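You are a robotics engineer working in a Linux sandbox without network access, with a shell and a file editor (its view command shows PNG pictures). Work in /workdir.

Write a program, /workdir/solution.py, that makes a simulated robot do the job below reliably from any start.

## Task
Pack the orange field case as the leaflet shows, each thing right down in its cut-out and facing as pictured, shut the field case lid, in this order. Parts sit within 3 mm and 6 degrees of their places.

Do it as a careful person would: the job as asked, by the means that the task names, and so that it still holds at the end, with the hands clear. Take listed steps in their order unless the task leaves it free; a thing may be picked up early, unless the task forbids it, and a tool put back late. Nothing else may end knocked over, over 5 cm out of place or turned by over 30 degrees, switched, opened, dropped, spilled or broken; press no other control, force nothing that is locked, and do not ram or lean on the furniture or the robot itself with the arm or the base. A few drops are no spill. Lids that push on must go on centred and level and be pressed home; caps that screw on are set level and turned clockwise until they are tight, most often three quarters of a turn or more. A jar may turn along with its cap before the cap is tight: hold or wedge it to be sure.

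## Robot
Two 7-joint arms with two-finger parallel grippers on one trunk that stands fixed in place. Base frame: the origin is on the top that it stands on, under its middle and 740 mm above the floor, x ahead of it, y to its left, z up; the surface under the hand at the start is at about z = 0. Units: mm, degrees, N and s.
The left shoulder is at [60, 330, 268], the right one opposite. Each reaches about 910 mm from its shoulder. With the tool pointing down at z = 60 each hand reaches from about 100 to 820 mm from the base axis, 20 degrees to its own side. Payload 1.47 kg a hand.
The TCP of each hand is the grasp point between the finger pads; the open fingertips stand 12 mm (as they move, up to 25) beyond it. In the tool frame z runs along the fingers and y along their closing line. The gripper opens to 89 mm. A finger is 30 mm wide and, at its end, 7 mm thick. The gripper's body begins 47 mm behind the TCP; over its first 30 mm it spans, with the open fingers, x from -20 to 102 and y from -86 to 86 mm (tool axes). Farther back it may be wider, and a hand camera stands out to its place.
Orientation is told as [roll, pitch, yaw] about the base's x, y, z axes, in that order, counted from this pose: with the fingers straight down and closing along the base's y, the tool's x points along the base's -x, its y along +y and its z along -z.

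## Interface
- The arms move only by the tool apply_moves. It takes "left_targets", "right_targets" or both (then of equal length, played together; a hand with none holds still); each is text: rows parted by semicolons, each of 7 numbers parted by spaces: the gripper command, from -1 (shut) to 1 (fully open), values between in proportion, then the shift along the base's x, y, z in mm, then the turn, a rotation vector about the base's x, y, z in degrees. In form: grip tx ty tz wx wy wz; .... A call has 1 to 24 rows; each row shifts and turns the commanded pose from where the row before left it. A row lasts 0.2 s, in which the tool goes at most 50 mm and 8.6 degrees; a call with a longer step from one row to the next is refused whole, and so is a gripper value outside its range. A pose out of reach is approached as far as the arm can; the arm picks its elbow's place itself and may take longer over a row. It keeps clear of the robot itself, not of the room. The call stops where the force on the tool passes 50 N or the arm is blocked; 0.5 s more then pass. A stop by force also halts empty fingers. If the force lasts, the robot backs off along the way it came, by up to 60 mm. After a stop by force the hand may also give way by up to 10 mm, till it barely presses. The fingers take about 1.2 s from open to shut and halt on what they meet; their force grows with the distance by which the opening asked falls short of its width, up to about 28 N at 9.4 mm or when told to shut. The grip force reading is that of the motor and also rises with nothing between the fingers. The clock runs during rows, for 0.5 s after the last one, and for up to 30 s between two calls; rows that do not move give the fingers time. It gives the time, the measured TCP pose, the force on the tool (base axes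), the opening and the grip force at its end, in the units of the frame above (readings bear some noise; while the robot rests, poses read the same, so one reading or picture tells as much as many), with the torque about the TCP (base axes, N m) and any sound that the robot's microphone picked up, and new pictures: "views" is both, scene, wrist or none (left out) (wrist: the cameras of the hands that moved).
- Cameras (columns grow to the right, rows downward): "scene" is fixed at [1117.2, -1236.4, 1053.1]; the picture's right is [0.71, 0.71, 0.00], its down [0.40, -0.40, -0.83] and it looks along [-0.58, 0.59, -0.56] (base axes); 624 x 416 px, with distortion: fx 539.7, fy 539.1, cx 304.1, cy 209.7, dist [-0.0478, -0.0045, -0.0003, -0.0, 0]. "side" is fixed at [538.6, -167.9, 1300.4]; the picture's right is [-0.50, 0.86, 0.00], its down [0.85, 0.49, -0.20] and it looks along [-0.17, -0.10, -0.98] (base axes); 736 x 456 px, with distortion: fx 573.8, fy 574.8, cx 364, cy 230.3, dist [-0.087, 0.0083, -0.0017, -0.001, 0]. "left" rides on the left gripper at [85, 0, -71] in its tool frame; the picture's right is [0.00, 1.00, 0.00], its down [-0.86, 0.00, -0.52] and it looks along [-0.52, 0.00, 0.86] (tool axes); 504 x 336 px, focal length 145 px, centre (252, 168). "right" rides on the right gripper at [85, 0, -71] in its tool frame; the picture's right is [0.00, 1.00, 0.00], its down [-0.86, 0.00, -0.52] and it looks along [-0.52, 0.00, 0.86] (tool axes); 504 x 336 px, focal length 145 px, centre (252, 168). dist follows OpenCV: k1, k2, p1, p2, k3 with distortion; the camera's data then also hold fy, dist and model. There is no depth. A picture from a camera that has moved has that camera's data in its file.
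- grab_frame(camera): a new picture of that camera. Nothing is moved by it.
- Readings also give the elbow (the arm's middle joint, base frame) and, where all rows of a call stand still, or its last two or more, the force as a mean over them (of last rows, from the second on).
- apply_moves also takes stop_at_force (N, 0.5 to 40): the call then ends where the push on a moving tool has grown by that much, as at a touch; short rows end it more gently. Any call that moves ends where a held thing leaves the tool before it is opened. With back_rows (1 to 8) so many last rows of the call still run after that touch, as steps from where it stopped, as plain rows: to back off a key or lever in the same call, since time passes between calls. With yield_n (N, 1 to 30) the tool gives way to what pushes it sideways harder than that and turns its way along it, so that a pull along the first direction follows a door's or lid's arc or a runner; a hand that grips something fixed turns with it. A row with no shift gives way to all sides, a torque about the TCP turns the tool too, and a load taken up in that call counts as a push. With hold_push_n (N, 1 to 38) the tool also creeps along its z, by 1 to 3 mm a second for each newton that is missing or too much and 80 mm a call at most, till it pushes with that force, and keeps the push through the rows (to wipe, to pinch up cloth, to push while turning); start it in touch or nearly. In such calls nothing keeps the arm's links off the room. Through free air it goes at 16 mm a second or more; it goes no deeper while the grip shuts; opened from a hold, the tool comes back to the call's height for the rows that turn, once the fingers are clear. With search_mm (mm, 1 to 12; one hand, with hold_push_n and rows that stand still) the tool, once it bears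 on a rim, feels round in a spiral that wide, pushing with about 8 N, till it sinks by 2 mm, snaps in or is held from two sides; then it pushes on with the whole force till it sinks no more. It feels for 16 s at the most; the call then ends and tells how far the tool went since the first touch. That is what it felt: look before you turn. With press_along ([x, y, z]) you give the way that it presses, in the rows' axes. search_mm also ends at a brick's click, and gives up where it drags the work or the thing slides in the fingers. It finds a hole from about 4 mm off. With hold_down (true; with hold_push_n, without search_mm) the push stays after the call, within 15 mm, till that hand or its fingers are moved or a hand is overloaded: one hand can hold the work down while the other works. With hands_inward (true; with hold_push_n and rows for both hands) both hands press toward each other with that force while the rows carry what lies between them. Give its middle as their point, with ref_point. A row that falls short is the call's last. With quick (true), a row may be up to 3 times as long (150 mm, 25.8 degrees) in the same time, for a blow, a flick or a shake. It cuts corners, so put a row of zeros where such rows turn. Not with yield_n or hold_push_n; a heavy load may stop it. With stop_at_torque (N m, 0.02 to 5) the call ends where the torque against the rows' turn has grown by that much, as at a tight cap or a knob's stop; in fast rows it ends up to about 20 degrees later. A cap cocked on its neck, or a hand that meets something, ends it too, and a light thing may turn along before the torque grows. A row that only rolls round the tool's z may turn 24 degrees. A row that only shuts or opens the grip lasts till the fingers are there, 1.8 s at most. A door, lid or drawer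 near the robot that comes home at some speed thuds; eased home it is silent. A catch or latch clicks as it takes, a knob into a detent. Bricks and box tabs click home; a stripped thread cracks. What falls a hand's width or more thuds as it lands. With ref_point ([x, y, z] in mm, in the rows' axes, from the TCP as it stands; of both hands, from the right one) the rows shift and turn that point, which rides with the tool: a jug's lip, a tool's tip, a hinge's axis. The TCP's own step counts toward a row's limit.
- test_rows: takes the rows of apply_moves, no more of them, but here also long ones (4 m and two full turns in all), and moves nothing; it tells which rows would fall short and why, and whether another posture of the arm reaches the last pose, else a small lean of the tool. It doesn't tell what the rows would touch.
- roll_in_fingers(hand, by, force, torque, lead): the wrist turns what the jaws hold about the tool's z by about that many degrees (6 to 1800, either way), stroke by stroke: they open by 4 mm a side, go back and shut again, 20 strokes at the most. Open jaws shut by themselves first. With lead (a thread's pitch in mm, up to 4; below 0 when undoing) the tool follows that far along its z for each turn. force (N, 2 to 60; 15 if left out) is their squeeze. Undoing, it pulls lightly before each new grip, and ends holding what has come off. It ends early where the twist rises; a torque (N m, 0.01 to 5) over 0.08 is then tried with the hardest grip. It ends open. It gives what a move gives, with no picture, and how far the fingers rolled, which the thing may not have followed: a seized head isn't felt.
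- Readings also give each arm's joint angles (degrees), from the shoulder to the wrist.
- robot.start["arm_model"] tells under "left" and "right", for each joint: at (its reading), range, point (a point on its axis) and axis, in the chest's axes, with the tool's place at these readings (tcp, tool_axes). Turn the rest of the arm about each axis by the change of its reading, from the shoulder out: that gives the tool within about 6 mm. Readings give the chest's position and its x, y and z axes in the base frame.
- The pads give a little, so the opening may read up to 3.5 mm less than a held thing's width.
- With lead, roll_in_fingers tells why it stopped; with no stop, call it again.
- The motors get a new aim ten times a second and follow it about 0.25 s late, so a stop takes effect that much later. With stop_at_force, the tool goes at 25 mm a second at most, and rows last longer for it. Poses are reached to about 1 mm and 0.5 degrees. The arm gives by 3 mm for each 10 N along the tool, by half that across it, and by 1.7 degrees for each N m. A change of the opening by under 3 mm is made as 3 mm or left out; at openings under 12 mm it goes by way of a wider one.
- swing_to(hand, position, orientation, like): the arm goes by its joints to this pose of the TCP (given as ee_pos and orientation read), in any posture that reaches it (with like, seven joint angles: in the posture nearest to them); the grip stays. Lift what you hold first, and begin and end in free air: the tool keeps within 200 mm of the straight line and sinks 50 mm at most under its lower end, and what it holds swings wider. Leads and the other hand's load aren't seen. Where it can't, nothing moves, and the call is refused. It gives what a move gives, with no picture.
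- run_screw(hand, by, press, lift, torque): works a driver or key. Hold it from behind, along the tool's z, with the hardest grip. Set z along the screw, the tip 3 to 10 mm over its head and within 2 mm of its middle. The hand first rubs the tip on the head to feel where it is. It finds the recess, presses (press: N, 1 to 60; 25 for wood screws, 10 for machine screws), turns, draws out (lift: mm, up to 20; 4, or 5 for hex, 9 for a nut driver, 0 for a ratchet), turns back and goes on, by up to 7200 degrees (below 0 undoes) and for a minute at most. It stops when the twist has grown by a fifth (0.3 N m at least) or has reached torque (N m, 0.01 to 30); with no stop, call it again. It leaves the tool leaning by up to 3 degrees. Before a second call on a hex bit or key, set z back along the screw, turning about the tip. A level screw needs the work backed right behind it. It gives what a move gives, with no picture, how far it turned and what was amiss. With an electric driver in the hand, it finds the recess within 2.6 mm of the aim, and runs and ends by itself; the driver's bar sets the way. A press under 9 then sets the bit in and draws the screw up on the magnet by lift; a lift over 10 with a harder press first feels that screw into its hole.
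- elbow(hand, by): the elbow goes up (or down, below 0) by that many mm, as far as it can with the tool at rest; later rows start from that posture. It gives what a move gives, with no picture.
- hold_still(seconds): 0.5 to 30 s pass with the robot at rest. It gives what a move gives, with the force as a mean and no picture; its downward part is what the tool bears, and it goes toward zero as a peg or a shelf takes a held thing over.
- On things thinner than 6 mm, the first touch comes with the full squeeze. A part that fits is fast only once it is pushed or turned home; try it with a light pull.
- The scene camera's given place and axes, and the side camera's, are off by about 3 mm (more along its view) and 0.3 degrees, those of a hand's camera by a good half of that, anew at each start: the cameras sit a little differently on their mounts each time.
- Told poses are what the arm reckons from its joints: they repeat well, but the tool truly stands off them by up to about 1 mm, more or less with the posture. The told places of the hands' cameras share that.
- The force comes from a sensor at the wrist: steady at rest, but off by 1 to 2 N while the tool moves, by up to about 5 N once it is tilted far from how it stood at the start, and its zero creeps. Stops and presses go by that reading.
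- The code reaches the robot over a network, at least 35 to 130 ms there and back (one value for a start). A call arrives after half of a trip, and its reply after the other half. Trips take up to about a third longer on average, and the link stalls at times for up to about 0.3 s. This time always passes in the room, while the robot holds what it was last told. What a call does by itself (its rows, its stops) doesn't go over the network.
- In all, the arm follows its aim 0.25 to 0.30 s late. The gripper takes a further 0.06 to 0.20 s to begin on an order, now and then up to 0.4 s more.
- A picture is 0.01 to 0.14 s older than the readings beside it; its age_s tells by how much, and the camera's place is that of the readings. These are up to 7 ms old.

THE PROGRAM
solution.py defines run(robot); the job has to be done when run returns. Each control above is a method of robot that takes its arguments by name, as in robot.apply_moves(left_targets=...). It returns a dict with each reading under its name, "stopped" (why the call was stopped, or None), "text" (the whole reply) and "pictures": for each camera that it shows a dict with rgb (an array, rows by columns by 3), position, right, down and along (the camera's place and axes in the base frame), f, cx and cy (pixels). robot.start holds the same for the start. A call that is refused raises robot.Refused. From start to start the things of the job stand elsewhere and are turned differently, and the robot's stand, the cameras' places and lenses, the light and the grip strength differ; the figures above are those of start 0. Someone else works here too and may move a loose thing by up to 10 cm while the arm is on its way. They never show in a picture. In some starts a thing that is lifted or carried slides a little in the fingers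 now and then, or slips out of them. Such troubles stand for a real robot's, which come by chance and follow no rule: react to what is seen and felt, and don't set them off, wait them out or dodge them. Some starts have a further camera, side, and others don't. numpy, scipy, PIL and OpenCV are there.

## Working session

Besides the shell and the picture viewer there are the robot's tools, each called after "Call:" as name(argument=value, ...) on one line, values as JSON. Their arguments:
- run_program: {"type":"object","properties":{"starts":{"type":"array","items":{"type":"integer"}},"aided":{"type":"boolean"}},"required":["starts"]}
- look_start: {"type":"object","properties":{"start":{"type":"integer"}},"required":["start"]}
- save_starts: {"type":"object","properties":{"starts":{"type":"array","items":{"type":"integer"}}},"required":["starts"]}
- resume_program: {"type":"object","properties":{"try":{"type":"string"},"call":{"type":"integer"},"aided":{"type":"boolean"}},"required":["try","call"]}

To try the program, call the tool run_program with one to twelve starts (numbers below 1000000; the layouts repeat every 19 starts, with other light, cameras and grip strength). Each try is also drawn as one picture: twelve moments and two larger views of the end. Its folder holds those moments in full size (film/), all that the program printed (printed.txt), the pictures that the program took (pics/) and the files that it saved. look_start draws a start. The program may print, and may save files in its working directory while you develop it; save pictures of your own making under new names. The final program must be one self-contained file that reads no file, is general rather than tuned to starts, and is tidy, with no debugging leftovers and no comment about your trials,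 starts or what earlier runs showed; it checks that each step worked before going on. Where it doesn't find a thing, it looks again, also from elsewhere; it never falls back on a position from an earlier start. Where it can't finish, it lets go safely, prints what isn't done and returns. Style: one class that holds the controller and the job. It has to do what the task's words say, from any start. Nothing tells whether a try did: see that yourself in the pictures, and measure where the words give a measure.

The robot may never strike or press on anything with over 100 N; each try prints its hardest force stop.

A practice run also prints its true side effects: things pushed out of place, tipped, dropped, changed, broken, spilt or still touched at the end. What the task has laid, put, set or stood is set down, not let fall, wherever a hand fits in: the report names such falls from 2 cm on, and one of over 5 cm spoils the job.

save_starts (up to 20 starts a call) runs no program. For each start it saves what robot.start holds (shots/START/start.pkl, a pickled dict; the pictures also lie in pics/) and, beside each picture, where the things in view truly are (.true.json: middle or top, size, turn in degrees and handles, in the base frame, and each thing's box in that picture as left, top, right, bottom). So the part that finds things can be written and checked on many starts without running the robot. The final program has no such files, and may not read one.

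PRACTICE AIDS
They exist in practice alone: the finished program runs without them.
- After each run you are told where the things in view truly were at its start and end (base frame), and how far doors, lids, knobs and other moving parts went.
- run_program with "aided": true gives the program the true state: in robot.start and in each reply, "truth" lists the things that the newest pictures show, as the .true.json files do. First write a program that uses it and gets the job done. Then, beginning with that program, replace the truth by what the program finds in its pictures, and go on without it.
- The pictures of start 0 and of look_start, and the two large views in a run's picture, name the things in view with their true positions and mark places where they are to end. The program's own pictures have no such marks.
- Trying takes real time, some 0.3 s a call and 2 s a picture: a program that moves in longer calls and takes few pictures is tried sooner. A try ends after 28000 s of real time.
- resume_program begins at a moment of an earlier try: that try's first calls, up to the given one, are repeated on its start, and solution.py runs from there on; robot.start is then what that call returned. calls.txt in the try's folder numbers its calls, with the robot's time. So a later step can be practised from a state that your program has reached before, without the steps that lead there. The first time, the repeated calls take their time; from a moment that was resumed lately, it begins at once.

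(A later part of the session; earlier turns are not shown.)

```bash
cd /workdir; python3 -c "
from PIL import Image
im=Image.open('shots/2/pics/000_scene.png').convert('RGB').crop((20,130,260,330)).resize((1440,1200),Image.LANCZOS); im.save('/tmp/a.png')
"; grep -l leaflet shots/*/pics/*.true.json; python3 - <<E
import json,glob
for f in sorted(glob.glob('/workdir/shots/*/pics/*.true.json')):
    t=json.load(open(f))
    for th in t['things']:
        if 'leaflet' in th['name']: print(f,th)
    if set(t.keys())-{'time_s','things'}: print(t.keys())
E
```

```text
shots/3/pics/000_left.true.json
shots/3/pics/000_right.true.json
shots/3/pics/000_scene.true.json
shots/3/pics/000_side.true.json
/workdir/shots/3/pics/000_left.true.json {'name': 'field case leaflet', 'centre': [125.0, -623.0, 133.0], 'size': [420.0, 193.0, 265.0], 'yaw': 97.0, 'tilt': 0, 'foot_top_z': [0.0, 265.0], 'box': [0, 0, 115, 82]}
/workdir/shots/3/pics/000_right.true.json {'name': 'field case leaflet', 'centre': [125.0, -623.0, 133.0], 'size': [420.0, 193.0, 265.0], 'yaw': 97.0, 'tilt': 0, 'foot_top_z': [0.0, 265.0], 'box': [57, 0, 299, 60]}
/workdir/shots/3/pics/000_scene.true.json {'name': 'field case leaflet', 'centre': [125.0, -623.0, 133.0], 'size': [420.0, 193.0, 265.0], 'yaw': 97.0, 'tilt': 0, 'foot_top_z': [0.0, 265.0], 'box': [277, 32, 402, 150]}
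/workdir/shots/3/pics/000_side.true.json {'name': 'field case leaflet', 'centre': [125.0, -623.0, 133.0], 'size': [420.0, 193.0, 265.0], 'yaw': 97.0, 'tilt': 0, 'foot_top_z': [0.0, 265.0], 'box': [146, 37, 337, 155]}
```

View /tmp/a.png

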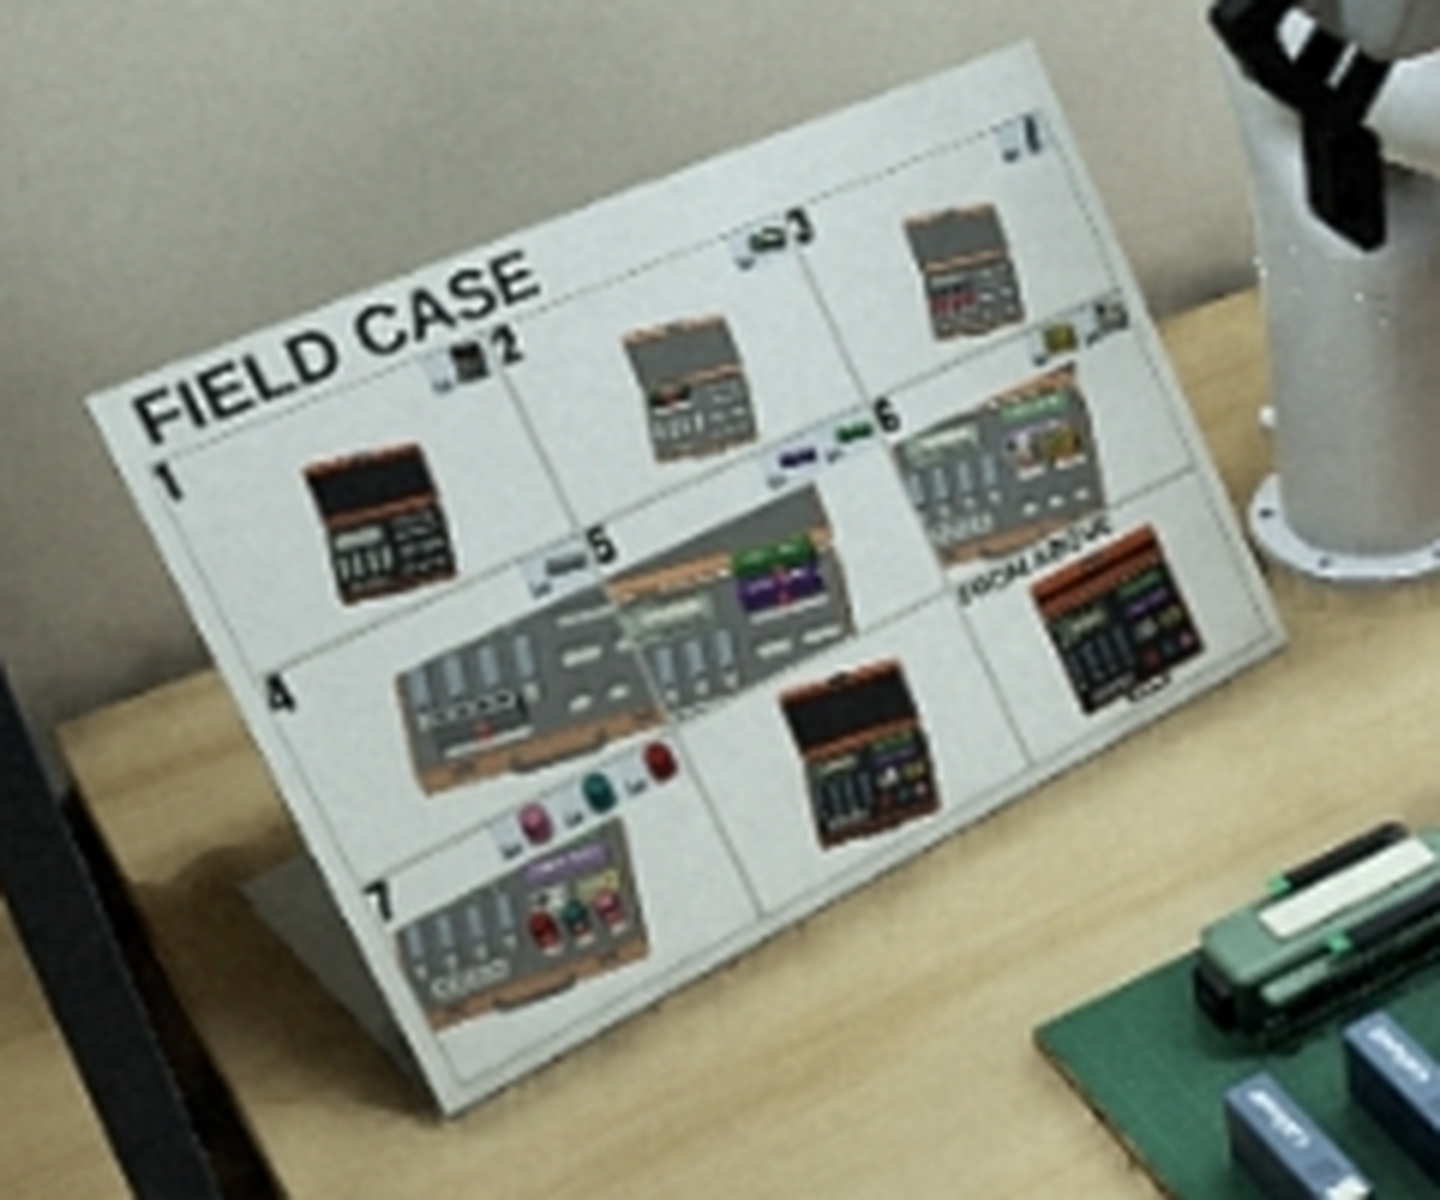

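View /workdir/runs/002_start2/pics/000_side.png

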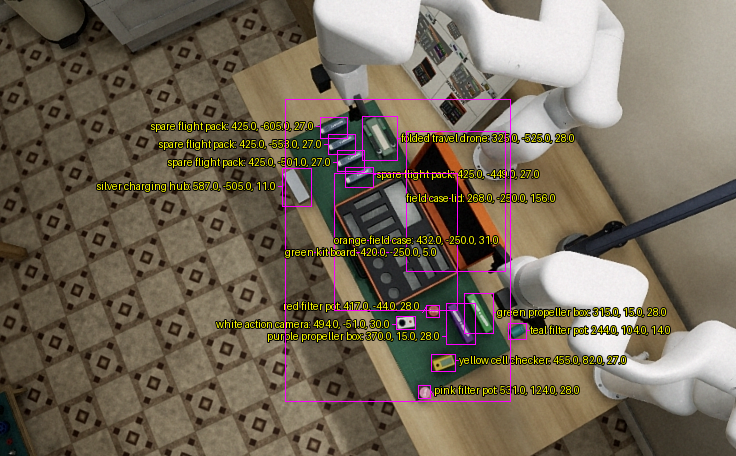

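```bash
cd /workdir; ls -R runs | head -30; python3 -c "
from PIL import Image
W=Image.new('RGB',(2*740,3*460))
for i,s in enumerate([1,5,8,15,16,17]):
    W.paste(Image.open(f'/workdir/shots/{s}/pics/000_side.png').convert('RGB'),((i%2)*740,(i//2)*460))
W.save('/tmp/a.png')
"
```

```text
runs:
002_start2

runs/002_start2:
pics

runs/002_start2/pics:
000_left.json
000_left.png
000_right.json
000_right.png
000_scene.json
000_scene.png
000_side.json
000_side.png
```

View /tmp/a.png

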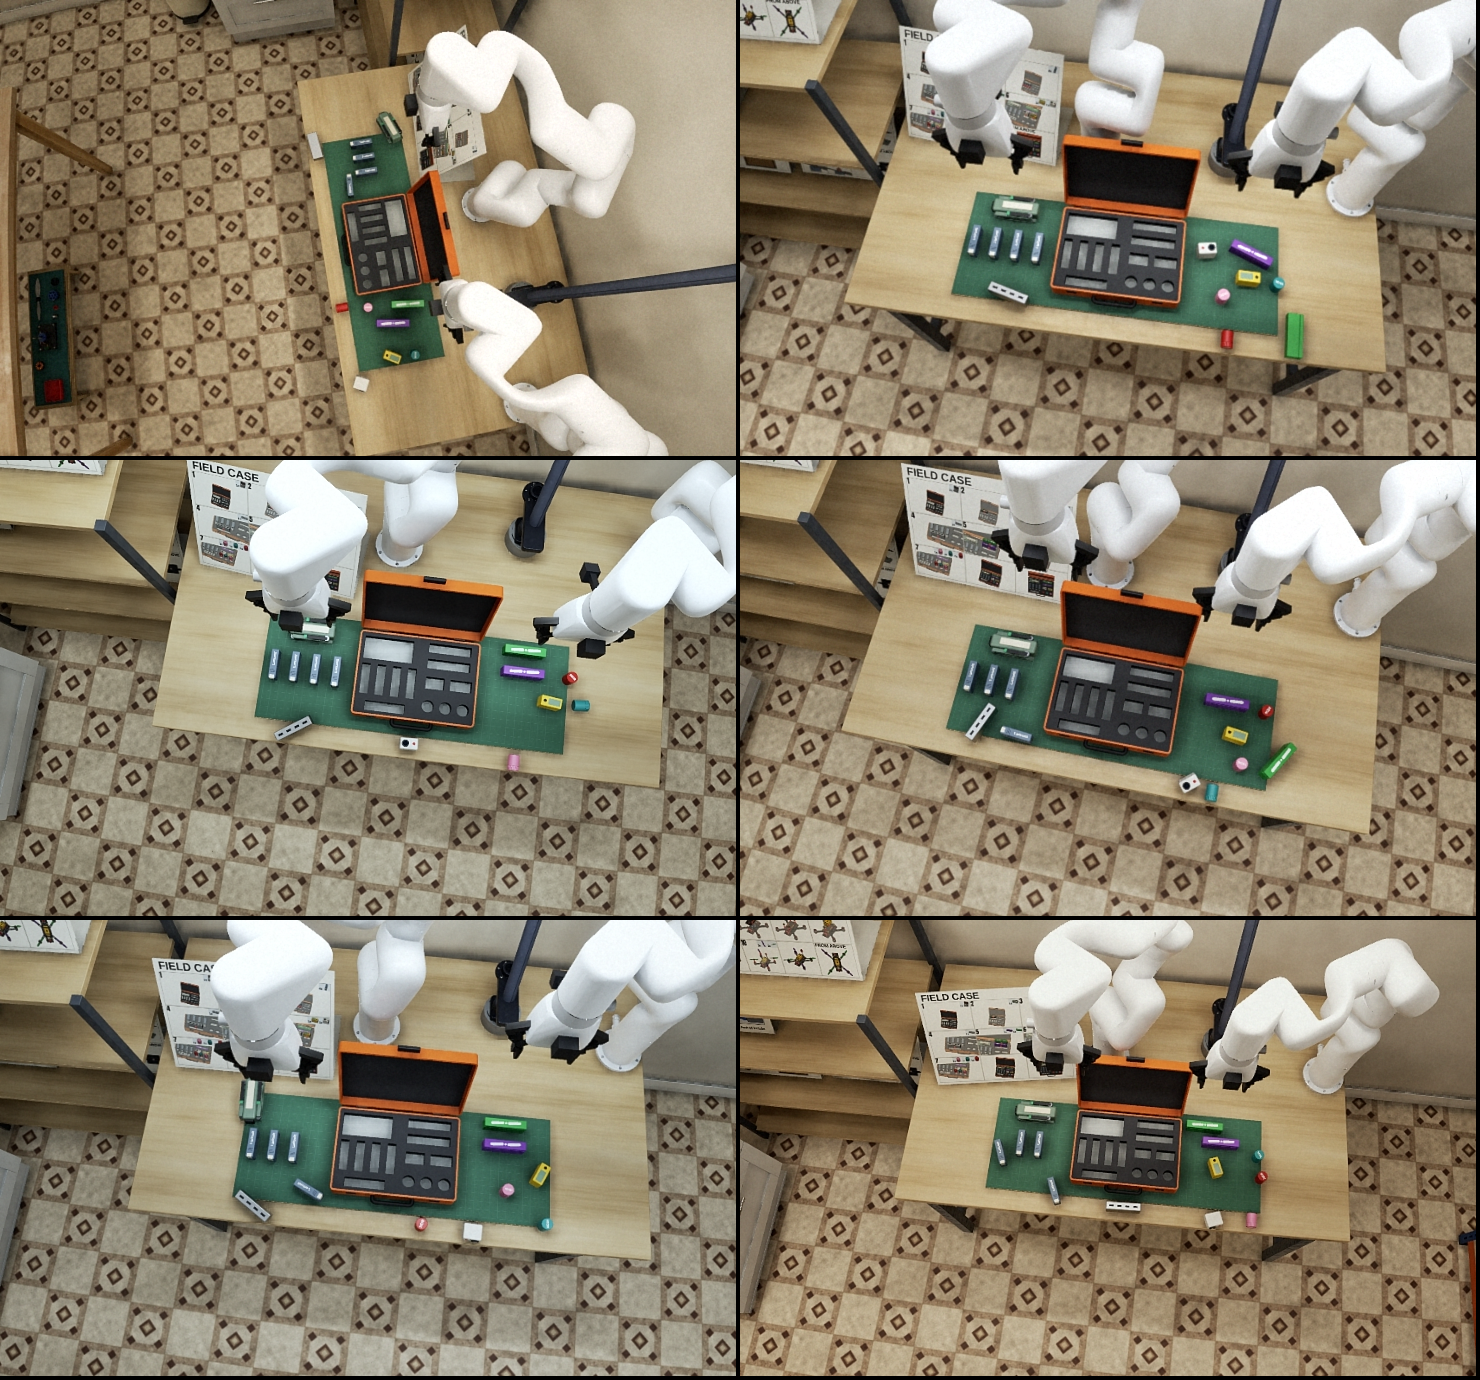

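```bash
mkdir -p /workdir/dev; cd /workdir; cat > dev/base.py <<'E'
import numpy as np, cv2, pickle, time
from scipy.spatial.transform import Rotation as Rot
R0=np.diag([-1.,1,-1])
def rpy2R(o): return Rot.from_euler('xyz',o,degrees=True).as_matrix()@R0
def R2rpy(R): return Rot.from_matrix(R@R0.T).as_euler('xyz',degrees=True)
def rv(v): return Rot.from_rotvec(np.asarray(v,float),degrees=True).as_matrix()
def Rz(a): return rv([0,0,a])
def Ry(a): return rv([0,a,0])
def Rx(a): return rv([a,0,0])
CAM=np.array([85.,0,-71])
class X:
    def __init__(s,robot):
        s.r=robot; s.st=dict(robot.start); s.g={'left':1.,'right':1.}; s.n=0
    def pose(s,h): return np.array(s.st[h+'_ee_pos']),rpy2R(s.st[h+'_orientation'])
    def upd(s,o):
        s.st.update(o); return o
    def go(s,h,p,R=None,step=40,ang=8,grip=None,**kw):
        p0,Ra=s.pose(h)
        if R is None: R=Ra
        if grip is not None: s.g[h]=grip
        d=np.asarray(p,float)-p0; w=Rot.from_matrix(R@Ra.T).as_rotvec(degrees=True)
        n=max(1,int(np.ceil(max(np.linalg.norm(d)/step,np.linalg.norm(w)/ang))))
        row=' '.join('%.3f'%v for v in [s.g[h],*(d/n),*(w/n)])
        while n>0:
            k=min(n,24); n-=k
            o=s.upd(s.r.apply_moves(**{h+'_targets':';'.join([row]*k)},**kw))
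            if o['stopped']: print('STOP',o['stopped']); break
        q,Q=s.pose(h)
        print(h,'go',np.round(p,1),'err',np.round(q-p,1),np.round(Rot.from_matrix(Q@R.T).as_rotvec(degrees=True),1),'J',s.st[h+'_joint angles'],'F',s.st[h+'_ft_force'])
        return o
    def pic(s,c,tag=''):
        o=s.r.grab_frame(camera=c)
        p=o['pictures'][c]
        s.n+=1
        pickle.dump((p,o.get('truth'),{k:v for k,v in s.st.items() if k not in('pictures','text')}),open('p%03d_%s%s.pkl'%(s.n,c,tag),'wb'))
        return p
E
cat dev/base.py > solution.py; cat >> solution.py <<'E'
def run(robot):
    import os,sys
    print(os.getcwd(),os.listdir('.'),sys.version, os.path.exists('/workdir/dev/base.py'))
    x=X(robot)
    print(robot.start.get('truth'))
    print([a for a in dir(robot) if not a.startswith('_')])
    h='right'
    x.go(h,[450,-560,350],Rz(90)@R0)
    o=x.go(h,[450,-560,350],Rz(187)@R0)
    print(o['text']); print(o.keys())
    x.pic(h)
    c=np.array([125,-623,0.]); fr=np.array([.993,.122,0]); lg=np.array([-.122,.993,0])
    for lat in (-100,100):
        R=Rz(187)@Ry(-35)@R0
        x.go(h,c+fr*170+lg*lat+[0,0,170],R)
        x.pic(h)
    x.go(h,[450,-560,300],Rz(187)@R0)
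    x.go(h,[420,-560,100],Rz(180)@R0); x.pic(h)
    x.go(h,[500,-560,100],Rz(180)@R0); x.pic(h)
    x.go(h,[500,-560,170],Rz(180)@R0)
    x.go(h,[440,-250,170],Rz(180)@R0); x.pic(h)
    x.go(h,[440,-250,100],Rz(180)@R0); x.pic(h)
    x.pic('scene'); x.pic('side')
    x.go(h,[440,-250,170],Rz(180)@R0)
    x.go(h,[400,40,170],Rz(180)@R0); x.pic(h)
    x.go(h,[380,40,100],Rz(180)@R0); x.pic(h)
    o=robot.test_rows(right_targets='1 300 200 0 0 0 0'); print(o)
E
```

```text
(no output)
```

Call:
run_program(starts=[3], aided=true)

```text
start 3: the program ran to its end; ended at 25 s after 25 calls; force stops 0; side effects: none; picture: runs/003_start3/film.png
truly, at the start (base frame, mm): folded travel drone middle [325.0, -525.0, 28.0], turned 90.0 degrees; spare flight pack middle [425.0, -605.0, 27.0], turned 90.0 degrees; spare flight pack middle [425.0, -553.0, 27.0], turned 90.0 degrees; spare flight pack middle [425.0, -501.0, 27.0], turned 90.0 degrees; spare flight pack middle [425.0, -449.0, 27.0], turned 90.0 degrees; green propeller box middle [315.0, 15.0, 28.0], turned 90.0 degrees; purple propeller box middle [385.0, 47.0, 28.0], turned -101.0 degrees; white action camera middle [577.0, 37.0, 26.0], turned -154.0 degrees; yellow cell checker middle [456.0, 91.0, 27.0], turned 16.0 degrees; red filter pot middle [377.0, 139.0, 28.0], turned 120.0 degrees; teal filter pot middle [430.0, -52.0, 28.0], turned 104.0 degrees; pink filter pot middle [506.0, 170.0, 14.0], turned -3.0 degrees; silver charging hub middle [555.0, -584.0, 27.0], turned -176.0 degrees; field case lid middle [268.0, -250.0, 156.0], turned to 102.0 degrees (shut 0.0, open 102.0); field case leaflet middle [125.0, -623.0, 133.0], turned 97.0 degrees
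truly, at the end (base frame, mm): folded travel drone middle [325.0, -525.0, 28.0], turned 90.0 degrees; spare flight pack middle [425.0, -605.0, 27.0], turned 90.0 degrees; spare flight pack middle [425.0, -553.0, 27.0], turned 90.0 degrees; spare flight pack middle [425.0, -501.0, 27.0], turned 90.0 degrees; spare flight pack middle [425.0, -449.0, 27.0], turned 90.0 degrees; green propeller box middle [315.0, 15.0, 28.0], turned 90.0 degrees; purple propeller box middle [385.0, 47.0, 28.0], turned -101.0 degrees; white action camera middle [577.0, 37.0, 26.0], turned -154.0 degrees; yellow cell checker middle [456.0, 91.0, 27.0], turned 16.0 degrees; red filter pot middle [377.0, 139.0, 28.0], turned 120.0 degrees; teal filter pot middle [430.0, -52.0, 28.0], turned 104.0 degrees; pink filter pot middle [506.0, 170.0, 14.0], turned -3.0 degrees; silver charging hub middle [555.0, -584.0, 27.0], turned -176.0 degrees; field case lid middle [268.0, -250.0, 156.0], turned to 102.0 degrees (shut 0.0, open 102.0); orange field case middle [432.0, -250.0, 31.0], turned 90.0 degrees; green kit board middle [420.0, -250.0, 5.0], turned 90.0 degrees
truly, parts that move: field case lid turns from 0 (shut) to 102 (open) degrees: 102 at the start, 102 to 102 on the way, 102 at the end
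arm is stretched; short by 95.0 mm and 0.0 degrees; no clear posture reaches the last pose from here)', 'truth': [{'name': 'folded travel drone', 'centre': [325.0, -525.0, 28.0], 'size': [120.0, 55.0, 38.0], 'yaw': 90.0, 'tilt': 0, 'foot_top_z': [9.0, 47.0]}, {'name': 'spare flight pack', 'centre': [425.0, -605.0, 27.0], 'size': [19.0, 74.0, 35.0], 'yaw': 90.0, 'tilt': 0, 'foot_top_z': [9.0, 44.0]}, {'name': 'spare flight pack', 'centre': [425.0, -553.0, 27.0], 'size': [19.0, 74.0, 35.0], 'yaw': 90.0, 'tilt': 0, 'foot_top_z': [9.0, 44.0]}, {'name': 'spare flight pack', 'centre': [425.0, -501.0, 27.0], 'size': [19.0, 74.0, 35.0], 'yaw': 90.0, 'tilt': 0, 'foot_top_z': [9.0, 44.0]}, {'name': 'spare flight pack', 'centre': [425.0, -449.0, 27.0], 'size': [19.0, 74.0, 35.0], 'yaw': 90.0, 'tilt': 0, 'foot_top_z': [9.0, 44.0]}, {'name': 'green propeller box', 'centre': [315.0, 15.0, 28.0], 'size': [104.0, 22.0, 37.0], 'yaw': 90.0, 'tilt': 0, 'foot_top_z': [9.0, 46.0]}, {'name': 'purple propeller box', 'centre': [385.0, 47.0, 28.0], 'size': [104.0, 22.0, 37.0], 'yaw': -101.0, 'tilt': 0, 'foot_top_z': [9.0, 46.0]}, {'name': 'white action camera', 'centre': [577.0, 37.0, 26.0], 'size': [44.0, 28.0, 41.0], 'yaw': -154.0, 'tilt': 14, 'foot_top_z': [0.0, 52.0]}, {'name': 'yellow cell checker', 'centre': [456.0, 91.0, 27.0], 'size': [52.0, 26.0, 36.0], 'yaw': 16.0, 'tilt': 0, 'foot_top_z': [9.0, 45.0]}, {'name': 'red filter pot', 'centre': [377.0, 139.0, 28.0], 'size': [28.0, 28.0, 38.0], 'yaw': 120.0, 'tilt': 0, 'foot_top_z': [9.0, 47.0]}, {'name': 'teal filter pot', 'centre': [430.0, -52.0, 28.0], 'size': [28.0, 28.0, 38.0], 'yaw': 104.0, 'tilt': 0, 'foot_top_z': [9.0, 47.0]}, {'name': 'pink filter pot', 'centre': [506.0, 170.0, 14.0], 'size': [28.0, 28.0, 38.0], 'yaw': -3.0, 'tilt':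 90, 'foot_top_z': [-5.0, 33.0]}, {'name': 'silver charging hub', 'centre': [555.0, -584.0, 27.0], 'size': [96.0, 22.0, 36.0], 'yaw': -176.0, 'tilt': 0, 'foot_top_z': [9.0, 45.0]}, {'name': 'field case lid', 'centre': [268.0, -250.0, 156.0], 'handles': [[250.0, -250.0, 266.0]], 'moves': 'turns', 'axis': [0.0, -1.0, 0.0], 'pivot': [312.0, -250.0, 53.0], 'now': 102.0, 'shut_open': [0.0, 102.0]}, {'name': 'orange field case', 'centre': [432.0, -250.0, 31.0], 'size': [300.0, 234.0, 44.0], 'yaw': 90.0, 'tilt': 0, 'foot_top_z': [9.0, 53.0]}, {'name': 'green kit board', 'centre': [420.0, -250.0, 5.0], 'size': [780.0, 280.0, 9.0], 'yaw': 90.0, 'tilt': 0, 'foot_top_z': [0.0, 9.0]}], 'pictures': {}}
```

```bash
cd /workdir/runs/003_start3; ls . pics; cut -c1-400 printed.txt | head -60; cat calls.txt | cut -c1-150 | head
```

```text
.:
calls.txt
film
film.png
p001_right.pkl
p002_right.pkl
p003_right.pkl
p004_right.pkl
p005_right.pkl
p006_right.pkl
p007_right.pkl
p008_scene.pkl
p009_side.pkl
p010_right.pkl
p011_right.pkl
pics
printed.txt
solution.py

pics:
000_left.json
000_left.png
000_right.json
000_right.png
000_scene.json
000_scene.png
000_side.json
000_side.png
004_right.json
004_right.png
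006_right.json
006_right.png
008_right.json
008_right.png
012_right.json
012_right.png
014_right.json
014_right.png
018_right.json
018_right.png
020_right.json
020_right.png
021_scene.json
021_scene.png
022_side.json
022_side.png
025_right.json
025_right.png
027_right.json
027_right.png
/workdir/runs/003_start3 ['.link', 'solution.py', 'printed.txt', 'pics'] 3.13.15 (main, Aug  5 2026, 12:25:43) [GCC 15.3.0] True
[{'name': 'folded travel drone', 'centre': [325.0, -525.0, 28.0], 'size': [120.0, 55.0, 38.0], 'yaw': 90.0, 'tilt': 0, 'foot_top_z': [9.0, 47.0]}, {'name': 'spare flight pack', 'centre': [425.0, -605.0, 27.0], 'size': [19.0, 74.0, 35.0], 'yaw': 90.0, 'tilt': 0, 'foot_top_z': [9.0, 44.0]}, {'name': 'spare flight pack', 'centre': [425.0, -553.0, 27.0], 'size': [19.0, 74.0, 35.0], 'yaw': 90.0, 'tilt'
['Refused', 'start']
right go [ 450 -560  350] err [-0.4  0.   0. ] [ 0.1  0.3 -0.1] J [-53.1, -5.1, 21.3, 102.0, 1.8, 83.0, 58.0] F [0.2, 0.2, 0.0]
right go [ 450 -560  350] err [-0.5 -0.1  0.1] [0.2 0.2 0.1] J [-46.6, -4.9, 15.2, 102.1, 1.3, 82.9, -38.7] F [0.2, 0.0, -0.2]
time: 6.3
left_ee_pos: [320.3, -2.4, 447.4]
left_orientation: [0.0, 0.0, 0.0]
left_ft_force: [0.2, -0.1, 0.0]
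left_moment: [0.01, 0.02, 0.0]
left_gripper_width: 88.7
left_finger_force: 0.1
left_joint angles: [43.4, -6.5, 7.7, 87.6, 0.9, 98.8, -128.8]
left_elbow: [69.1, 312.2, 565.1]
right_ee_pos: [449.5, -560.1, 350.1]
right_orientation: [-0.2, -0.2, -172.9]
right_ft_force: [0.2, 0.0, -0.2]
right_moment: [0.02, 0.03, -0.01]
right_gripper_width: 88.7
right_finger_force: 0.1
right_joint angles: [-46.6, -4.9, 15.2, 102.1, 1.3, 82.9, -38.7]
right_elbow: [87.0, -339.0, 564.0]
right joints allow a turn about the tool's z of: [210.0, -130.0]
chest position: [0.0, 0.0, 268.1]
chest axes: [[1.0, 0.0, 0.0], [0.0, 1.0, 0.0], [0.0, 0.0, 1.0]]
dict_keys(['stopped', 'text', 'time', 'left_ee_pos', 'left_orientation', 'left_ft_force', 'left_moment', 'left_gripper_width', 'left_finger_force', 'left_joint angles', 'left_elbow', 'right_ee_pos', 'right_orientation', 'right_ft_force', 'right_moment', 'right_gripper_width', 'right_finger_force', 'right_joint angles', 'right_elbow', "right joints allow a turn about the tool's z of", 'chest positi
right go [ 306.  -701.6  170. ] err [ 1.  -0.7  0.9] [-0.2 -0.3 -0.2] J [-55.1, 16.1, 13.2, 108.4, -29.2, 82.1, -37.4] F [0.3, 0.4, 0.2]
right go [ 281.6 -503.   170. ] err [-0.5  0.6  0.2] [0.2 0.1 0.2] J [-44.6, -8.2, 20.4, 136.4, -15.1, 82.1, -26.2] F [0.3, 0.6, 0.0]
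right go [ 450 -560  300] err [ 0.2 -0.7 -0.2] [0.2 0.  0.2] J [-44.5, -5.1, 13.2, 110.6, 1.4, 74.5, -38.9] F [0.1, 0.0, -0.3]
right go [ 420 -560  100] err [-0.6  0.7 -0.4] [ 0.1 -0.3 -0.1] J [-43.6, 3.4, 11.0, 136.5, -0.7, 40.0, -32.0] F [-0.1, 0.1, -0.6]
right go [ 500 -560  100] err [ 0.9  0.  -0.3] [-0.1  0.4 -0.2] J [-43.6, 15.8, 16.8, 120.3, -6.9, 45.0, -22.4] F [0.1, 0.3, -0.4]
right go [ 500 -560  170] err [-1.2  0.4  0.7] [ 0.1 -0.2  0.4] J [-44.3, 8.6, 17.2, 116.9, -2.8, 54.8, -26.0] F [0.5, 0.0, -0.3]
right go [ 440 -250  170] err [ 0.6 -0.1  0.1] [-0.4  0.   0. ] J [-26.6, -14.0, 37.5, 138.7, 10.1, 53.0, 3.9] F [0.0, 0.4, -0.2]
right go [ 440 -250  100] err [ 0.3 -0.5 -0.6] [ 0.3  0.3 -0.3] J [-27.7, -3.8, 39.5, 143.8, 4.5, 39.5, 8.6] F [0.1, 0.2, -0.5]
right go [ 440 -250  170] err [ 0.2  0.2 -0.5] [ 0.  -0.4  0.2] J [-25.5, -14.3, 36.4, 139.3, 10.6, 52.4, 3.4] F [0.1, 0.2, -0.5]
right go [400  40 170] err [  14.8 -106.8    0.5] [-0.1  0.   0. ] J [-19.9, -2.2, 56.1, 128.3, 2.3, 53.0, 34.8] F [0.0, 0.1, -0.3]
right go [380  40 100] err [  34.7 -106.    70.1] [-0.1 -0.   0.1] J [-19.8, -2.1, 56.1, 128.3, 2.2, 52.9, 35.0] F [0.0, 0.3, 0.2]
{'stopped': None, 'text': 'right hand would fall short: row 1 (row 1: the arm is stretched; short by 95.0 mm and 0.0 degrees; no clear posture reaches the last pose from here)', 'right hand would fall short': 'row 1 (row 1: the arm is stretched; short by 95.0 mm and 0.0 degrees; no clear posture reaches the last pose from here)', 'truth': [{'name': 'folded travel drone', 'centre': [325.0, -525.0, 
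1 3.1 s apply_moves
2 6.3 s apply_moves
3 6.4 s grab_frame
4 8.5 s apply_moves
5 8.6 s grab_frame
6 10.4 s apply_moves
7 10.6 s grab_frame
8 12.4 s apply_moves
9 14.2 s apply_moves
10 14.4 s grab_frame
```

```bash
cd /workdir/runs/003_start3/pics; cat > /workdir/dev/mont.py <<'E'
import sys,cv2,numpy as np
def mont(ims,cols,scale=1.0,out='/tmp/a.png',bgr=False):
    ims=[cv2.resize(i,None,fx=scale,fy=scale,interpolation=cv2.INTER_CUBIC) if scale!=1 else i for i in ims]
    h=max(i.shape[0] for i in ims); w=max(i.shape[1] for i in ims)
    rows=(len(ims)+cols-1)//cols
    W=np.zeros((rows*h,cols*w,3),np.uint8)
    for k,i in enumerate(ims):
        if i.ndim==2: i=np.dstack([i]*3)
        W[k//cols*h:k//cols*h+i.shape[0],k%cols*w:k%cols*w+i.shape[1]]=np.clip(i,0,255)
    cv2.imwrite(out,W if bgr else W[...,::-1])
if __name__=='__main__':
    mont([cv2.imread(f) for f in sys.argv[3:]],int(sys.argv[1]),float(sys.argv[2]),bgr=True)
E
python3 /workdir/dev/mont.py 2 1.7 006_right.png 008_right.png 012_right.png 014_right.png 018_right.png 020_right.png
```

```text
(no output)
```

View /tmp/a.png

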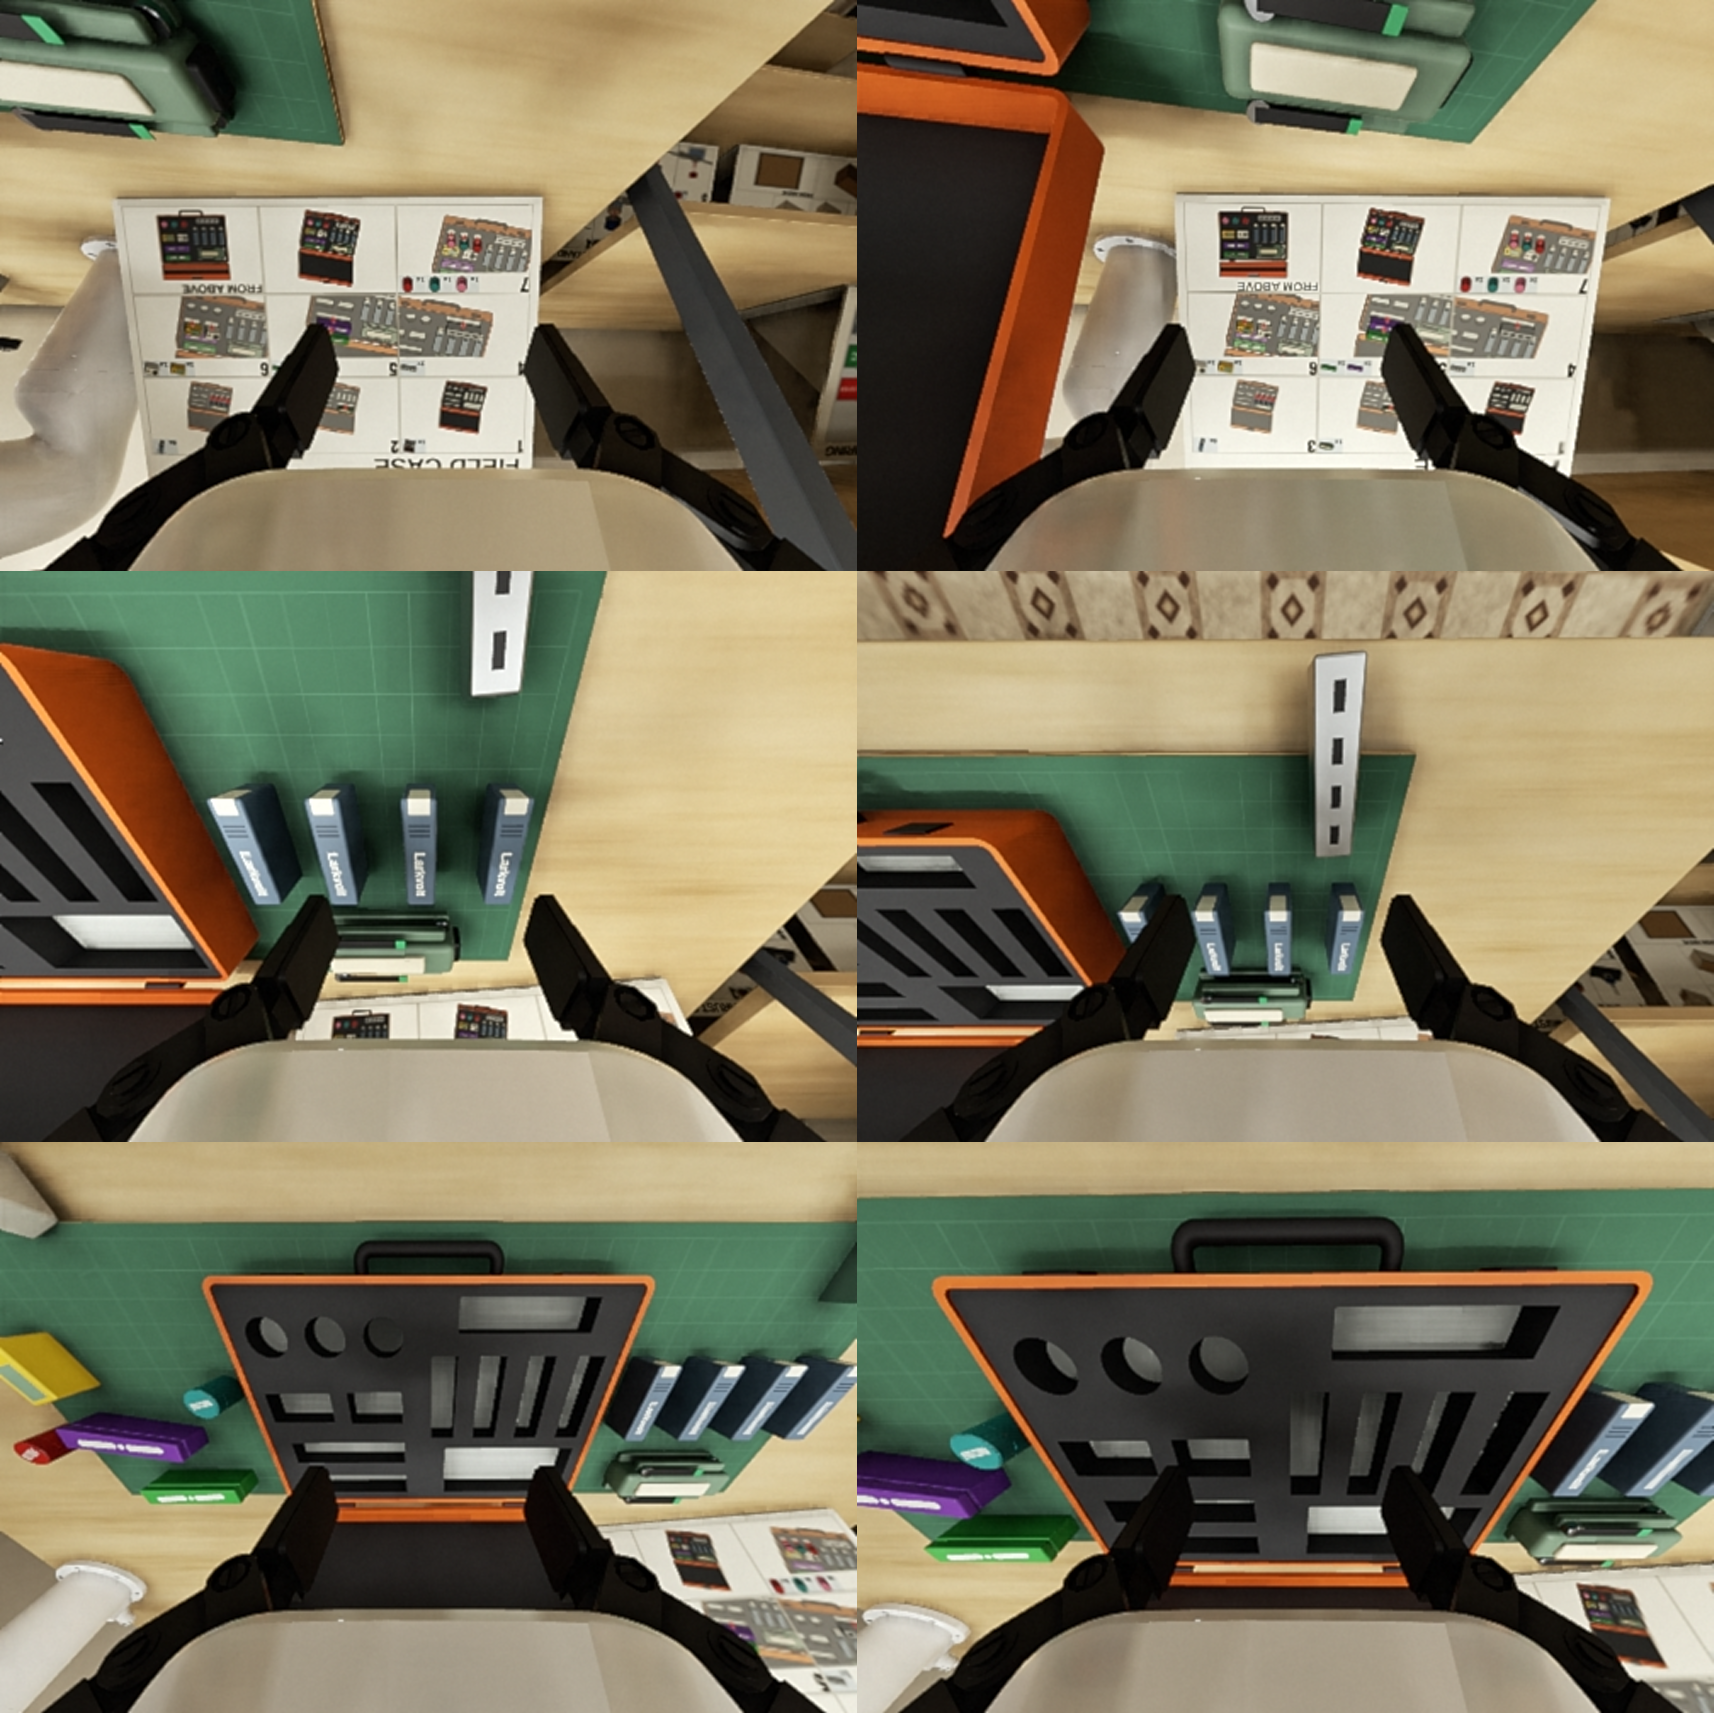

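```bash
cd /workdir; cat > dev/cam.py <<'E'
import numpy as np, cv2, pickle, json
def load(f):
    if f.endswith('.pkl'): return pickle.load(open(f,'rb'))[0]
    p=json.load(open(f[:-4]+'.json')); p={k:(np.array(v) if isinstance(v,list) else v) for k,v in p.items()}
    p['rgb']=cv2.imread(f)[...,::-1].copy(); return p
def axes(p): return np.array([p['right'],p['down'],p['along']],float)
def proj(p,P):
    q=(np.asarray(P,float)-p['position'])@axes(p).T
    x=q[...,0]/q[...,2]; y=q[...,1]/q[...,2]
    if 'dist' in p:
        k1,k2,p1,p2,k3=p['dist']; r=x*x+y*y; a=1+k1*r+k2*r*r+k3*r**3
        x,y=x*a+2*p1*x*y+p2*(r+2*x*x),y*a+p1*(r+2*y*y)+2*p2*x*y
    return np.stack([p['cx']+p['f']*x,p['cy']+p.get('fy',p['f'])*y],-1)
def ray(p,uv):
    u,v=uv
    return np.array([(u-p['cx'])/p['f'],(v-p['cy'])/p['f'],1])@axes(p)
def hit(p,uv,z):
    d=ray(p,uv); return p['position']+d*(z-p['position'][2])/d[2]
def tri(ps,uvs):
    A=np.zeros((3,3)); b=np.zeros(3)
    for p,uv in zip(ps,uvs):
        d=ray(p,uv); d/=np.linalg.norm(d); M=np.eye(3)-np.outer(d,d); A+=M; b+=M@p['position']
    return np.linalg.solve(A,b)
def rect(p,o,ex,ey,w,h,s,off=-.5,interp=cv2.INTER_CUBIC):
    a,b=np.meshgrid((np.arange(int(w*s))+.5)/s-w/2,(np.arange(int(h*s))+.5)/s-h/2)
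    P=np.asarray(o,float)+a[...,None]*np.asarray(ex,float)+b[...,None]*np.asarray(ey,float)
    uv=(proj(p,P)+off).astype(np.float32)
    return cv2.remap(p['rgb'],uv[...,0],uv[...,1],interp)
E
cd dev; python3 -c "
from cam import *
a=load('../runs/003_start3/pics/006_right.png'); b=load('../runs/003_start3/pics/008_right.png')
s=1.7
for ua,ub in [((118,198),(1176-857,194)),((543,198),(1609-857,199)),((398,293),(1452-857,294)),((401,377),(1448-857,378)),((142,378),(1191-857,377))]:
    print(tri([a,b],[np.array(ua)/s,np.array(ub)/s]).round(1))
print(hit(a,np.array((118,198))/s,0),hit(a,np.array((543,198))/s,0))
"
```

```text
[ 190.8 -403.7   -2.7]
[ 245.5 -823.4    3.7]
[ 179.8 -686.5   83.9]
[ 137.1 -693.4  162. ]
[ 109.7 -426.1  162.2]
[ 194.58145781 -408.23535403    0.        ] [ 2.41942404e+02 -8.26228752e+02 -2.84217094e-14]
```

```bash
cd /workdir; cat dev/base.py > solution.py; cat >> solution.py <<'E'
def run(robot):
    x=X(robot)
    x.go('left',[330,330,400])
    h='right'
    x.go(h,[450,-560,350],Rz(90)@R0,grip=-1)
    x.go(h,[450,-560,350],Rz(187)@R0)
    b=np.array([218,-616,0.]); fr=np.array([.993,.119,0]); lg=np.array([-.119,.993,0])
    a=np.radians(28.5)
    up=-fr*np.sin(a)+[0,0,np.cos(a)]; n=fr*np.cos(a)+[0,0,np.sin(a)]
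    R=Rz(186.8)@Ry(-61.5)@R0
    print(R[:,2],n)
    x.go(h,b+up*220+n*100,R)
    for u,l in [(140,0),(140,-135),(230,-135),(230,0),(230,100),(140,100),(120,100),(120,0),(120,-135),(290,0),(290,100)]:
        x.go(h,b+up*u+lg*l+n*(32 if u>125 else 36),R); x.pic(h,'_%d_%d'%(u,l))
    x.go(h,b+up*260+n*200,R)
    x.go(h,[450,-560,300],Rz(187)@R0,grip=1)
    x.go(h,[440,-250,170],Rz(180)@R0)
    x.go(h,[400,40,170],Rz(180)@R0); x.pic(h)
    x.go(h,[330,20,75],Rz(180)@R0); x.pic(h)
    x.go(h,[350,120,75],Rz(180)@R0); x.pic(h)
    x.go(h,[400,-50,75],Rz(180)@R0); x.pic(h)
    x.go(h,[420,100,75],Rz(180)@R0); x.pic(h)
    x.go(h,[470,150,75],Rz(180)@R0); x.pic(h)
    x.go(h,[530,40,75],Rz(180)@R0); x.pic(h)
E
```

```text
(no output)
```

Call:
run_program(starts=[3])

```text
start 3: the program ran to its end; ended at 48 s after 43 calls; force stops 0; side effects: none; picture: runs/004_start3/film.png
truly, at the start (base frame, mm): folded travel drone middle [325.0, -525.0, 28.0], turned 90.0 degrees; spare flight pack middle [425.0, -605.0, 27.0], turned 90.0 degrees; spare flight pack middle [425.0, -553.0, 27.0], turned 90.0 degrees; spare flight pack middle [425.0, -501.0, 27.0], turned 90.0 degrees; spare flight pack middle [425.0, -449.0, 27.0], turned 90.0 degrees; green propeller box middle [315.0, 15.0, 28.0], turned 90.0 degrees; purple propeller box middle [385.0, 47.0, 28.0], turned -101.0 degrees; white action camera middle [577.0, 37.0, 26.0], turned -154.0 degrees; yellow cell checker middle [456.0, 91.0, 27.0], turned 16.0 degrees; red filter pot middle [377.0, 139.0, 28.0], turned 120.0 degrees; teal filter pot middle [430.0, -52.0, 28.0], turned 104.0 degrees; pink filter pot middle [506.0, 170.0, 14.0], turned -3.0 degrees; silver charging hub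 middle [555.0, -584.0, 27.0], turned -176.0 degrees; field case lid middle [268.0, -250.0, 156.0], turned to 102.0 degrees (shut 0.0, open 102.0); field case leaflet middle [125.0, -623.0, 133.0], turned 97.0 degrees
truly, at the end (base frame, mm): folded travel drone middle [325.0, -525.0, 28.0], turned 90.0 degrees; spare flight pack middle [425.0, -605.0, 27.0], turned 90.0 degrees; spare flight pack middle [425.0, -553.0, 27.0], turned 90.0 degrees; spare flight pack middle [425.0, -501.0, 27.0], turned 90.0 degrees; spare flight pack middle [425.0, -449.0, 27.0], turned 90.0 degrees; green propeller box middle [315.0, 15.0, 28.0], turned 90.0 degrees; purple propeller box middle [385.0, 47.0, 28.0], turned -101.0 degrees; white action camera middle [577.0, 37.0, 26.0], turned -154.0 degrees; yellow cell checker middle [456.0, 91.0, 27.0], turned 16.0 degrees; red filter pot middle [377.0, 139.0, 28.0], turned 120.0 degrees; teal filter pot middle [430.0, -52.0, 28.0], turned 104.0 degrees; pink filter pot middle [506.0, 170.0, 14.0], turned -3.0 degrees; silver charging hub middle [555.0, -584.0, 27.0], turned -176.0 degrees; field case lid middle [268.0, -250.0, 156.0], turned to 102.0 degrees (shut 0.0, open 102.0); orange field case middle [432.0, -250.0, 31.0], turned 90.0 degrees; green kit board middle [420.0, -250.0, 5.0], turned 90.0 degrees
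truly, parts that move: field case lid turns from 0 (shut) to 102 (open) degrees: 102 at the start, 102 to 102 on the way, 102 at the end
ht go [ 153.  -759.8  217.4] err [-0.5  0.9  1. ] [-0.1 -0.4  0.1] J [-52.6, 15.9, 0.3, 111.9, -48.9, 93.4, -42.6] F [0.2, 0.3, -0.1]
right go [ 136.9 -625.7  217.4] err [ 0.4 -0.3  0. ] [0.  0.1 0.2] J [-46.2, -2.4, 4.4, 134.6, -41.7, 96.1, -34.2] F [0.2, 0.4, -0.3]
right go [ 125.  -526.4  217.4] err [-0.   0.5 -0.5] [0.  0.1 0.2] J [-44.0, -15.7, 13.8, 147.3, -31.0, 100.1, -29.8] F [0.4, 0.3, -0.2]
right go [ 167.7 -521.3  138.3] err [ 0.4 -0.6 -0. ] [0.1 0.2 0. ] J [-42.3, 2.7, 15.2, 143.1, -29.7, 91.5, -17.9] F [-0.1, 0.4, 0.0]
right go [ 180.7 -519.7  122.6] err [0.5 0.  0.3] [-0.1 -0.1 -0.4] J [-41.6, 6.8, 15.4, 141.1, -29.3, 90.2, -15.3] F [0.3, 0.3, -0.1]
right go [ 192.6 -619.   122.6] err [-1.2 -0.2 -0.1] [-0.  -0.1 -0. ] J [-45.9, 15.7, 8.8, 129.0, -39.2, 89.8, -22.4] F [-0.1, 0.5, -0.3]
right go [ 208.6 -753.1  122.6] err [-0.  -1.2 -0.7] [-0.  -0.1 -0. ] J [-51.5, 31.2, 4.6, 105.4, -47.1, 91.5, -32.7] F [0.2, 0.4, -0.2]
right go [ 108.5 -629.1  270.1] err [0.6 1.7 0.4] [0.2 0.1 0.2] J [-49.8, -11.1, 5.3, 135.2, -43.7, 100.3, -41.9] F [0.0, 0.1, -0.2]
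right go [  96.6 -529.8  270.1] err [-0.5 -0.3  0.2] [-0.1  0.2  0.1] J [-45.7, -25.9, 12.5, 147.3, -33.9, 106.5, -38.6] F [0.0, 0.3, -0.2]
right go [ 269.3 -609.8  323.9] err [0.6 0.5 0.2] [ 0.   0.  -0.1] J [-43.1, 9.4, 16.0, 102.3, -36.6, 120.8, -36.2] F [0.3, 0.1, -0.2]
right go [ 450 -560  300] err [-0.9 -0.1 -0.6] [ 0.2  0.3 -0.1] J [-44.4, -5.1, 13.2, 110.6, 1.2, 74.7, -38.4] F [0.2, 0.4, -0.4]
right go [ 440 -250  170] err [ 0.6 -0.6  0.2] [-0.  -0.3 -0.2] J [-32.0, -15.5, 42.3, 139.0, 13.0, 53.0, 1.7] F [0.0, 0.2, -0.2]
right go [400  40 170] err [-0.1  0.5 -0.1] [-0.2 -0.1  0.1] J [-9.3, 19.2, 61.8, 114.3, -20.3, 58.2, 62.0] F [0.2, 0.2, -0.1]
right go [330  20  75] err [-0.1  0.   0.1] [0.1 0.2 0.1] J [-8.1, 18.7, 60.4, 132.9, -25.2, 40.4, 70.5] F [0.2, 0.2, 0.0]
right go [350 120  75] err [-0.1  0.6  0. ] [-0.1 -0.1  0.2] J [13.6, 34.3, 48.7, 110.5, -33.5, 50.5, 79.5] F [-0.1, 0.2, -0.3]
right go [400 -50  75] err [-0.6 -1.1  0.4] [ 0.1 -0.4 -0.2] J [-20.3, 17.1, 59.6, 134.0, -23.9, 39.3, 57.2] F [0.3, -0.2, -0.6]
right go [420 100  75] err [ 0.7  1.1 -0.2] [ 0.   0.1 -0.1] J [9.4, 38.8, 47.7, 103.6, -35.0, 53.6, 72.6] F [0.0, 0.2, -0.3]
right go [470 150  75] err [ 0.  -0.9  0.5] [-0.1  0.2 -0.1] J [19.0, 49.7, 43.0, 82.8, -36.0, 62.0, 69.2] F [-0.2, 0.2, -0.3]
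right go [530  40  75] err [-0.5  1.7 -1. ] [-0.1  0.1  0. ] J [3.6, 44.3, 44.4, 93.1, -35.3, 57.7, 59.4] F [0.0, 0.0, 0.0]
```

```bash
cd /workdir/dev; ls ../runs/004_start3/*.pkl; python3 -c "
from cam import *; from mont import *
import glob
b=np.array([218,-616,0.]); fr=np.array([.993,.119,0]); lg=np.array([-.119,.993,0])
a=np.radians(28.5)
up=-fr*np.sin(a)+[0,0,np.cos(a)]
D='../runs/004_start3/'
L=lambda t: load(glob.glob(D+'p*_right_'+t+'.pkl')[0])
ims=[rect(L('120_100'),b+up*50+lg*125,lg,-up,130,100,6),rect(L('120_0'),b+up*50,lg,-up,130,100,6),rect(L('120_-135'),b+up*50-lg*135,lg,-up,130,100,6),rect(L('230_100'),b+up*138+lg*125,lg,-up,130,100,6)]
mont(ims,2)
"
```

```text
../runs/004_start3/p001_right_140_0.pkl
../runs/004_start3/p002_right_140_-135.pkl
../runs/004_start3/p003_right_230_-135.pkl
../runs/004_start3/p004_right_230_0.pkl
../runs/004_start3/p005_right_230_100.pkl
../runs/004_start3/p006_right_140_100.pkl
../runs/004_start3/p007_right_120_100.pkl
../runs/004_start3/p008_right_120_0.pkl
../runs/004_start3/p009_right_120_-135.pkl
../runs/004_start3/p010_right_290_0.pkl
../runs/004_start3/p011_right_290_100.pkl
../runs/004_start3/p012_right.pkl
../runs/004_start3/p013_right.pkl
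../runs/004_start3/p014_right.pkl
../runs/004_start3/p015_right.pkl
../runs/004_start3/p016_right.pkl
../runs/004_start3/p017_right.pkl
../runs/004_start3/p018_right.pkl
```

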